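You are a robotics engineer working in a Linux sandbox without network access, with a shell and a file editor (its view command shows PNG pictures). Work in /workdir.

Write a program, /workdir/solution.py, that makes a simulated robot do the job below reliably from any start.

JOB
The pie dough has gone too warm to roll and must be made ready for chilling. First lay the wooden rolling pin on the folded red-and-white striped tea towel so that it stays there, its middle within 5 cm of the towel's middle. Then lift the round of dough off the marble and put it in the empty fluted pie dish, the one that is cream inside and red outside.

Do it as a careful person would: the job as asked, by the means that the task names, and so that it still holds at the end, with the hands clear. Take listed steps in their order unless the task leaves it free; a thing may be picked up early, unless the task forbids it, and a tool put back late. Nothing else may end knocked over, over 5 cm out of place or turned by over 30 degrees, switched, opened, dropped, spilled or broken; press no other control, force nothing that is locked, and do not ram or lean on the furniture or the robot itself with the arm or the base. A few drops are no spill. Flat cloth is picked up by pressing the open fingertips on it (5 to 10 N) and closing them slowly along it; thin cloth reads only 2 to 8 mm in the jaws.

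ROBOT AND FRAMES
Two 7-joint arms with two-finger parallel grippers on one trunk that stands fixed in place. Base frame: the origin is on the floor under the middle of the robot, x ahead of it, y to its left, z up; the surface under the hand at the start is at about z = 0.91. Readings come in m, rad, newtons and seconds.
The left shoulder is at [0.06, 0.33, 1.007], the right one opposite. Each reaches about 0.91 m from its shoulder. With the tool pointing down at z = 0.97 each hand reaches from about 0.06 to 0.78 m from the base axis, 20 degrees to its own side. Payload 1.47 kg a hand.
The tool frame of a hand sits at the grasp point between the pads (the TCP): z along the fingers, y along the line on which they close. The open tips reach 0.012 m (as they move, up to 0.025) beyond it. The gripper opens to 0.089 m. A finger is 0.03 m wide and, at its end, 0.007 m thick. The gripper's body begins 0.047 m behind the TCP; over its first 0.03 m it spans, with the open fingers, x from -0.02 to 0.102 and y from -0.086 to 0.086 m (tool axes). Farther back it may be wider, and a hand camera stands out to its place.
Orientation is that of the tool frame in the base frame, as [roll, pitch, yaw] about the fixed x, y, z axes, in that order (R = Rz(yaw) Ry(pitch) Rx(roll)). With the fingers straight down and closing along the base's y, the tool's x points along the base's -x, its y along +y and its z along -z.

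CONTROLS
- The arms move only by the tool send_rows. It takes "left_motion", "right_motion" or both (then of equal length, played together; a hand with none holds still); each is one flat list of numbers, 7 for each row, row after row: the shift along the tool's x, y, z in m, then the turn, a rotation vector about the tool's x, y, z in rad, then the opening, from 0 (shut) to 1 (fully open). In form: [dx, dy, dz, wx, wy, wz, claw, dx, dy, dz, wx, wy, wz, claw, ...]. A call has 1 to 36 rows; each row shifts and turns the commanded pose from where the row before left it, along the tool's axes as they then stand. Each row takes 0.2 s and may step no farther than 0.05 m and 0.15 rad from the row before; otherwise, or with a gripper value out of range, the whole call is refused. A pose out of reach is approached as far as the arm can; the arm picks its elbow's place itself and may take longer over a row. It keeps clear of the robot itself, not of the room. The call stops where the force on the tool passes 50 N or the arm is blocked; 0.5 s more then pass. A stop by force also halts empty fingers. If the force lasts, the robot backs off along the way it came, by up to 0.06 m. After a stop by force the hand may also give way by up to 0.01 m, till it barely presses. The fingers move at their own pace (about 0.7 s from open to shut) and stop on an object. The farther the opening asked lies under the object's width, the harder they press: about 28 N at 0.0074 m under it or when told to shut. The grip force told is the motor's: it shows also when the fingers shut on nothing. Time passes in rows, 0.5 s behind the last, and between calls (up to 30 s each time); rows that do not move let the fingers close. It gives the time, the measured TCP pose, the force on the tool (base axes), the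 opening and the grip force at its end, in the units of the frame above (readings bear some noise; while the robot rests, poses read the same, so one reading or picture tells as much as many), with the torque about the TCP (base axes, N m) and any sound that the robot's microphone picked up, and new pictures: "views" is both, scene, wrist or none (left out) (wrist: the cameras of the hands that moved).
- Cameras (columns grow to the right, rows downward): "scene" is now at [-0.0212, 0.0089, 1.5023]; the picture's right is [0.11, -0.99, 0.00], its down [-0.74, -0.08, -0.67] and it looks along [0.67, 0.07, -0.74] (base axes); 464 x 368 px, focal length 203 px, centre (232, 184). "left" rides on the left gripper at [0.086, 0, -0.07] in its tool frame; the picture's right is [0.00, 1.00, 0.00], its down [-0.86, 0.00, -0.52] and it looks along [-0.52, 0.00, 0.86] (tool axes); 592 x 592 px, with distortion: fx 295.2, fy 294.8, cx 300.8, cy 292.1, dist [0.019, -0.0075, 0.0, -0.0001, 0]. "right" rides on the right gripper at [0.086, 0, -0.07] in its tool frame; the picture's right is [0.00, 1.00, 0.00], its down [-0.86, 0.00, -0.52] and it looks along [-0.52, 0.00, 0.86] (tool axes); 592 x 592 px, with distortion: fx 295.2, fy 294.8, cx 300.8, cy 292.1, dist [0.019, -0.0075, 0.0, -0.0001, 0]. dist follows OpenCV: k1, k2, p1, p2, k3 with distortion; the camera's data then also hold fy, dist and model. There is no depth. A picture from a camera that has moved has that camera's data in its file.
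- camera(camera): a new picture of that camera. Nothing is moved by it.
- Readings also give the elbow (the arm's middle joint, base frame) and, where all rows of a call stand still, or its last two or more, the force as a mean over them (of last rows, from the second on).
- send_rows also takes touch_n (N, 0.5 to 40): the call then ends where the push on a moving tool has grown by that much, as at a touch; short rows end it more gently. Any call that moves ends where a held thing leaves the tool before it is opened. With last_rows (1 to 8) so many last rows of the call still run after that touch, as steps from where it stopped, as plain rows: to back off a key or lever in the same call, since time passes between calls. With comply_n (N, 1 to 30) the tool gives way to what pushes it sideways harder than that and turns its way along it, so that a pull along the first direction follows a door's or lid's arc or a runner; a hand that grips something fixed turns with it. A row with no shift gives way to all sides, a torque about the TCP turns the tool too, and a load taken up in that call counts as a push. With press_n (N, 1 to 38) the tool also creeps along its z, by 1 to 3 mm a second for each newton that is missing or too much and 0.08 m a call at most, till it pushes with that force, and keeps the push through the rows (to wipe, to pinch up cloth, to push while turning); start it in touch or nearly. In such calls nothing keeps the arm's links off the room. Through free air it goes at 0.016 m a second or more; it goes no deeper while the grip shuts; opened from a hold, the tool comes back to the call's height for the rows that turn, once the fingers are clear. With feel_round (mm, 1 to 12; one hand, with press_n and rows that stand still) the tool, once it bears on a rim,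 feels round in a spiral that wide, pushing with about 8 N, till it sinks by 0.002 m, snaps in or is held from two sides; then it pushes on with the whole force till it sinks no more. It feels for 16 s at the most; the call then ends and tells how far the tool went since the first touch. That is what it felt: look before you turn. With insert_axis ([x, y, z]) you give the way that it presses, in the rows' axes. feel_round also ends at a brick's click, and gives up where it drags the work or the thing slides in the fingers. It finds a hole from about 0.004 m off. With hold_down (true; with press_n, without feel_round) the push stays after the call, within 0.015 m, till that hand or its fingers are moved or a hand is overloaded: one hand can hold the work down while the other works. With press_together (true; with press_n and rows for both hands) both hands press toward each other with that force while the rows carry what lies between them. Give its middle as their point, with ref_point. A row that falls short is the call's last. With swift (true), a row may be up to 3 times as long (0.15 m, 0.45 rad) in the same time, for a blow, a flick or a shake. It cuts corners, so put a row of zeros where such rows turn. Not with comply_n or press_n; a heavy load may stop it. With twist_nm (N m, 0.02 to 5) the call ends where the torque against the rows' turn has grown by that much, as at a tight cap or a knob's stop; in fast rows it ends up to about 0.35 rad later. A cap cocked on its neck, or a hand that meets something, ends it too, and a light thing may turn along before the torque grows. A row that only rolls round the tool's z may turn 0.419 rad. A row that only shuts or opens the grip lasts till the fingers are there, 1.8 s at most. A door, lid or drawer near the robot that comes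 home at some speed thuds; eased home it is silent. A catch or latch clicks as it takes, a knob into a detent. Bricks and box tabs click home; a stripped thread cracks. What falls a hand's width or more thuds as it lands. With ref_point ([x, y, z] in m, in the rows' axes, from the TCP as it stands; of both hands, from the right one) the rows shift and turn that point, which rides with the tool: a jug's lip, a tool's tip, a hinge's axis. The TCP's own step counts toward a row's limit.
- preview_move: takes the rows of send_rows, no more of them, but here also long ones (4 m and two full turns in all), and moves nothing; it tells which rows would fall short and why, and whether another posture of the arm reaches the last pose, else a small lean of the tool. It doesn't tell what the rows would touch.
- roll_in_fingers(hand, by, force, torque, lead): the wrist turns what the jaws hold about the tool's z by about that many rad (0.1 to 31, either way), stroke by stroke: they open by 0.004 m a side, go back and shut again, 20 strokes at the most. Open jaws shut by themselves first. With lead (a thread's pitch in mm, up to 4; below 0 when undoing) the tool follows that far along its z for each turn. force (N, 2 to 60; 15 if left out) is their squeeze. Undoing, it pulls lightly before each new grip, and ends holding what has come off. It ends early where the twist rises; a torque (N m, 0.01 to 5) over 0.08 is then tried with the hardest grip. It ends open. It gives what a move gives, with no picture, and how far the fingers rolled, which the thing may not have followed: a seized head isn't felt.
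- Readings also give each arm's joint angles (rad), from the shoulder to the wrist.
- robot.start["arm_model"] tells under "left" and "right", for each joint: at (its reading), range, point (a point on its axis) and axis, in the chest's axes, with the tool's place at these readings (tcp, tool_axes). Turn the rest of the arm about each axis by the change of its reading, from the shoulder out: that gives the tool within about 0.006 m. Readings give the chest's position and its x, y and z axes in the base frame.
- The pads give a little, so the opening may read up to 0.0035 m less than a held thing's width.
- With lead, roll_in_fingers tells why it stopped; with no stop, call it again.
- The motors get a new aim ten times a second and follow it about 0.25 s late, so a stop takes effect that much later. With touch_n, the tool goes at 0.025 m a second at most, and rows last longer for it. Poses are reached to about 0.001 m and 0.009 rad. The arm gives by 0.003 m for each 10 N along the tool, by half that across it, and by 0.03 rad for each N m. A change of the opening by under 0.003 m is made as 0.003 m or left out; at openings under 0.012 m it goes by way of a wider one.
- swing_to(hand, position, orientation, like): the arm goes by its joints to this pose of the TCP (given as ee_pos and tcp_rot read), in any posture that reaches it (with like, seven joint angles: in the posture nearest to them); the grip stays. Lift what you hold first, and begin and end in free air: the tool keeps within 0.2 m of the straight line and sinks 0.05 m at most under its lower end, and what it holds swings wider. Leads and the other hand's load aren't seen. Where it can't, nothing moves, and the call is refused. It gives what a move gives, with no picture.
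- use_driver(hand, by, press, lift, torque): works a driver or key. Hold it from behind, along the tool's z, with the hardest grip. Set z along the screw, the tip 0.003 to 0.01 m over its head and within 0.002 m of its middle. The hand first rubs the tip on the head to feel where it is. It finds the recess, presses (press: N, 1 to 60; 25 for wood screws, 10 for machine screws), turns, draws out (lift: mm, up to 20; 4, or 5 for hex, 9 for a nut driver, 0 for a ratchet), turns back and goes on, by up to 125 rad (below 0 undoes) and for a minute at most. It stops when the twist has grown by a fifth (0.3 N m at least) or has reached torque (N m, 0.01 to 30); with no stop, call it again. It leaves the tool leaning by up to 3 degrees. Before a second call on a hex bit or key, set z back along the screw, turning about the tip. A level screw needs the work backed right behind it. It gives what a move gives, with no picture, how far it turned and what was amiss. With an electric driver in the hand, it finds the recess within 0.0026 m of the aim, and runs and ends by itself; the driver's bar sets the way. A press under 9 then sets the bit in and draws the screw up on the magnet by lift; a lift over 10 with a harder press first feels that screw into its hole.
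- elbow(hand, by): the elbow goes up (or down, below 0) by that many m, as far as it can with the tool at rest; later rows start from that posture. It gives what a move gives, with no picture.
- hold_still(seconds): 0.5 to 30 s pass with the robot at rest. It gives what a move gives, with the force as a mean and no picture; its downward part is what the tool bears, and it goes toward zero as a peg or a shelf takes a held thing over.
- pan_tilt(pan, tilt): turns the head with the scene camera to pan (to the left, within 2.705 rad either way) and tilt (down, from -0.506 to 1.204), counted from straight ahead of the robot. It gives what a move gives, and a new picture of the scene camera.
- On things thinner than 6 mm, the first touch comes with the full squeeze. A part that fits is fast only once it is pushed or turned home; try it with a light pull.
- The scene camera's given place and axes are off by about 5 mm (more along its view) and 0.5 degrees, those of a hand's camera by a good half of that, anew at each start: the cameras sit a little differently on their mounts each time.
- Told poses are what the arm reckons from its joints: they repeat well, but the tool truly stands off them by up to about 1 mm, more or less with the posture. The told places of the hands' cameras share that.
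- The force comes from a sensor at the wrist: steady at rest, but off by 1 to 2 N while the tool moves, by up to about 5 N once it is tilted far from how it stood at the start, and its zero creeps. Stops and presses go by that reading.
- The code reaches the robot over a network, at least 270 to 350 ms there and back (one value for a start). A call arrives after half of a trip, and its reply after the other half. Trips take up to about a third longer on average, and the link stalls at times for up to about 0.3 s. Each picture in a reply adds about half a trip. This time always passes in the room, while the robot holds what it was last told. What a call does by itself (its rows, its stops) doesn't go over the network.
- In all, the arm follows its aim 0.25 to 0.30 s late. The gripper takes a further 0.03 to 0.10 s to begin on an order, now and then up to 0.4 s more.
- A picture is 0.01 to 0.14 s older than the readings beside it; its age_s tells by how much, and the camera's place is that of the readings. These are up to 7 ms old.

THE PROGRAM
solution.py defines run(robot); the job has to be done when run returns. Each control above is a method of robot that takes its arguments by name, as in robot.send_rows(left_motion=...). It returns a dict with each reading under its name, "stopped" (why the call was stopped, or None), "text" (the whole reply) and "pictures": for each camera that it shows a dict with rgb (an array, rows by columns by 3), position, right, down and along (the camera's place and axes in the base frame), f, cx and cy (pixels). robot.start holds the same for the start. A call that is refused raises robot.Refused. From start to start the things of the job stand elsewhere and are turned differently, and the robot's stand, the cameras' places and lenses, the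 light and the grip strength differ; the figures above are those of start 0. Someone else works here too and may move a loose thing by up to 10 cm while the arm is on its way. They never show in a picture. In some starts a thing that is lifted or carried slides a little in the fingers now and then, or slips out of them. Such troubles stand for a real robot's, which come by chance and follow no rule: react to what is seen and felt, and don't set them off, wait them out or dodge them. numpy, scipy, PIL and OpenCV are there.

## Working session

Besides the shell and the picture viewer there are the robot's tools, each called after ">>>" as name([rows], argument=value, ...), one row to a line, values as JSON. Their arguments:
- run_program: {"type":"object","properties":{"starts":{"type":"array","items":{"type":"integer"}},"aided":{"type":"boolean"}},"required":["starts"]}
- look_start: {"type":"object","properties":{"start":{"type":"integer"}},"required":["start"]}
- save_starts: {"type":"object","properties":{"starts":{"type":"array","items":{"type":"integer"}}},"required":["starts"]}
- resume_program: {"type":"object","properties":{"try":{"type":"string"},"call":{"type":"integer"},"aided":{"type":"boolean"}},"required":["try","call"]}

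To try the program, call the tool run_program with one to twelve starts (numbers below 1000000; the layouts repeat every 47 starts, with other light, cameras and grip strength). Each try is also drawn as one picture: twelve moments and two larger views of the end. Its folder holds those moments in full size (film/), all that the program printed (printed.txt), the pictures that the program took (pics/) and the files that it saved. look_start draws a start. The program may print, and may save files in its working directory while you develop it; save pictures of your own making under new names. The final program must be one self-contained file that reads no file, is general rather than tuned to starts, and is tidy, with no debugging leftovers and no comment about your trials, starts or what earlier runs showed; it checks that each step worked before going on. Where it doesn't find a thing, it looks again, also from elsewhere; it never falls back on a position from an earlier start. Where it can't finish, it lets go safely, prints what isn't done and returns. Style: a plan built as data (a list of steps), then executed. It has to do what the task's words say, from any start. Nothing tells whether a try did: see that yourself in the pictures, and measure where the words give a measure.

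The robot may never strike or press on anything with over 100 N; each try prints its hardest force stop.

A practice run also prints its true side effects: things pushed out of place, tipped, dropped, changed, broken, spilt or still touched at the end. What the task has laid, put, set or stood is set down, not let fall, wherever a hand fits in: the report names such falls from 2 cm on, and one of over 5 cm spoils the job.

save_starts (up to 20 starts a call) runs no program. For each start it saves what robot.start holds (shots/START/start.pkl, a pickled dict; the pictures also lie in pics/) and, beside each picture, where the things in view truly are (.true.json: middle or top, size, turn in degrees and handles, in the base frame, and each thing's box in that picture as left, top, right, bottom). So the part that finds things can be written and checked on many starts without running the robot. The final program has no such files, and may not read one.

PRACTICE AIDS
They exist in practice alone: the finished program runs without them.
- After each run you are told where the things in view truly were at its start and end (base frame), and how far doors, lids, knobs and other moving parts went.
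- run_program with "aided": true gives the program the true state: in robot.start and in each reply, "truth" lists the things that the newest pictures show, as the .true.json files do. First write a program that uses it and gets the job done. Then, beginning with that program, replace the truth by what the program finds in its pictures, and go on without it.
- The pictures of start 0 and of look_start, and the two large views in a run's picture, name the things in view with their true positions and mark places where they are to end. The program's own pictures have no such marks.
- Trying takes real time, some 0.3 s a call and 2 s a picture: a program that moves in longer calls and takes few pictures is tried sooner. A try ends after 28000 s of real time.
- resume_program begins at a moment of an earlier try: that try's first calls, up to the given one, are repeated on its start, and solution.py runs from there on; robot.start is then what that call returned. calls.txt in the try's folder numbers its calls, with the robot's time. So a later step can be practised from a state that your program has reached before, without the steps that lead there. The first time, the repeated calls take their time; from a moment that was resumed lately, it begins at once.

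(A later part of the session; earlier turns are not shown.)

View /workdir/dev/m_both.png

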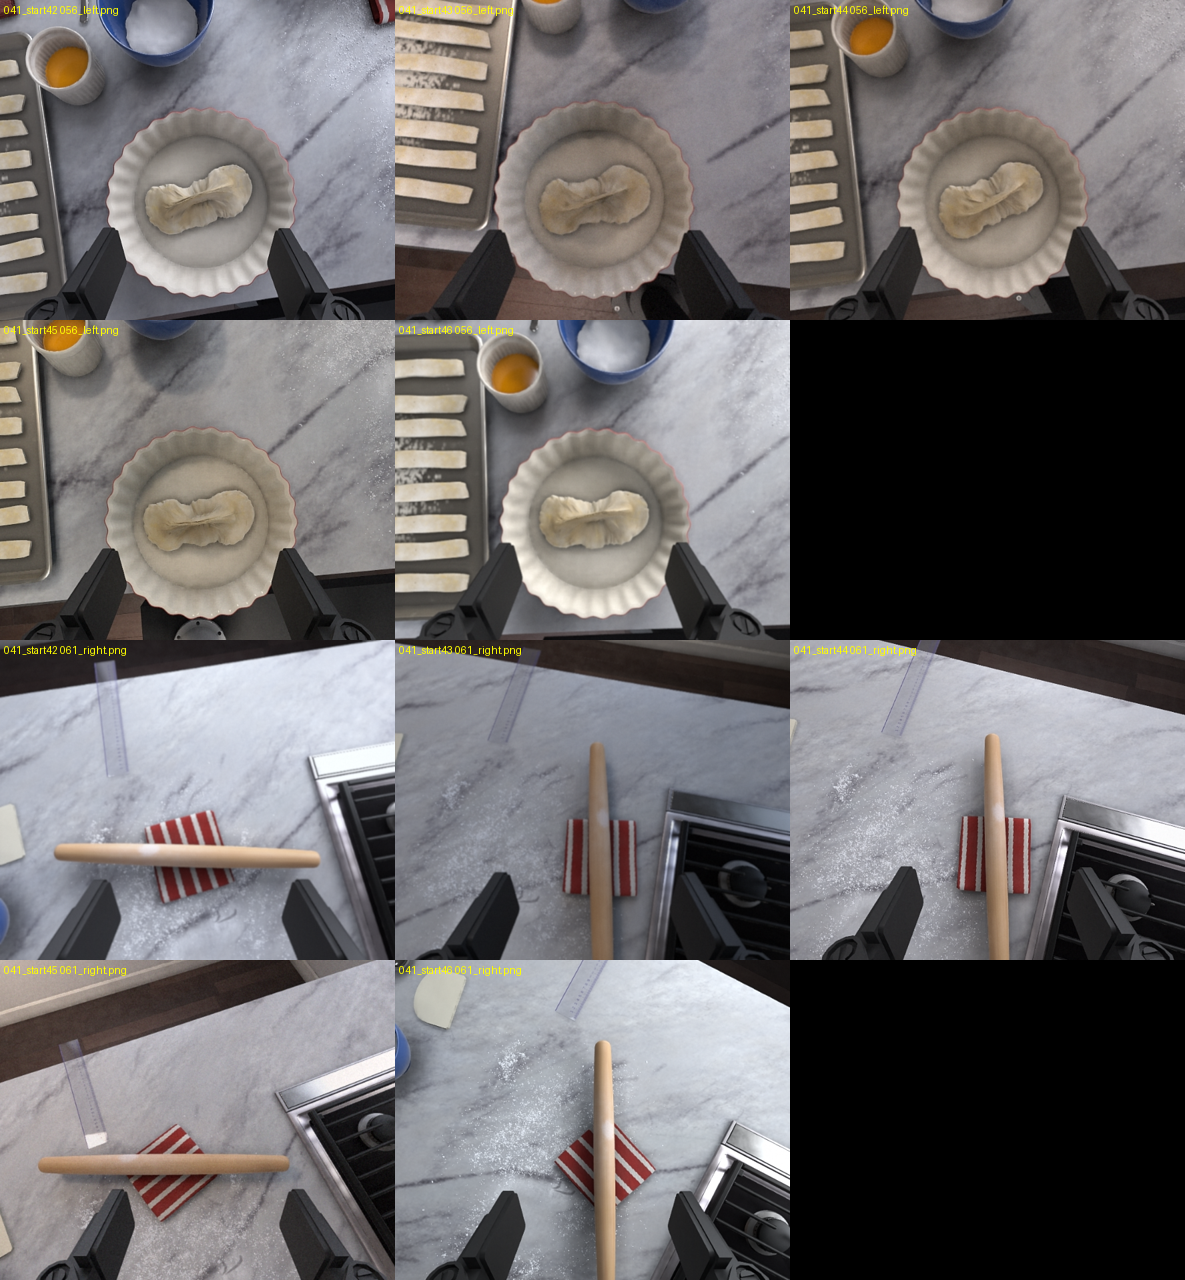

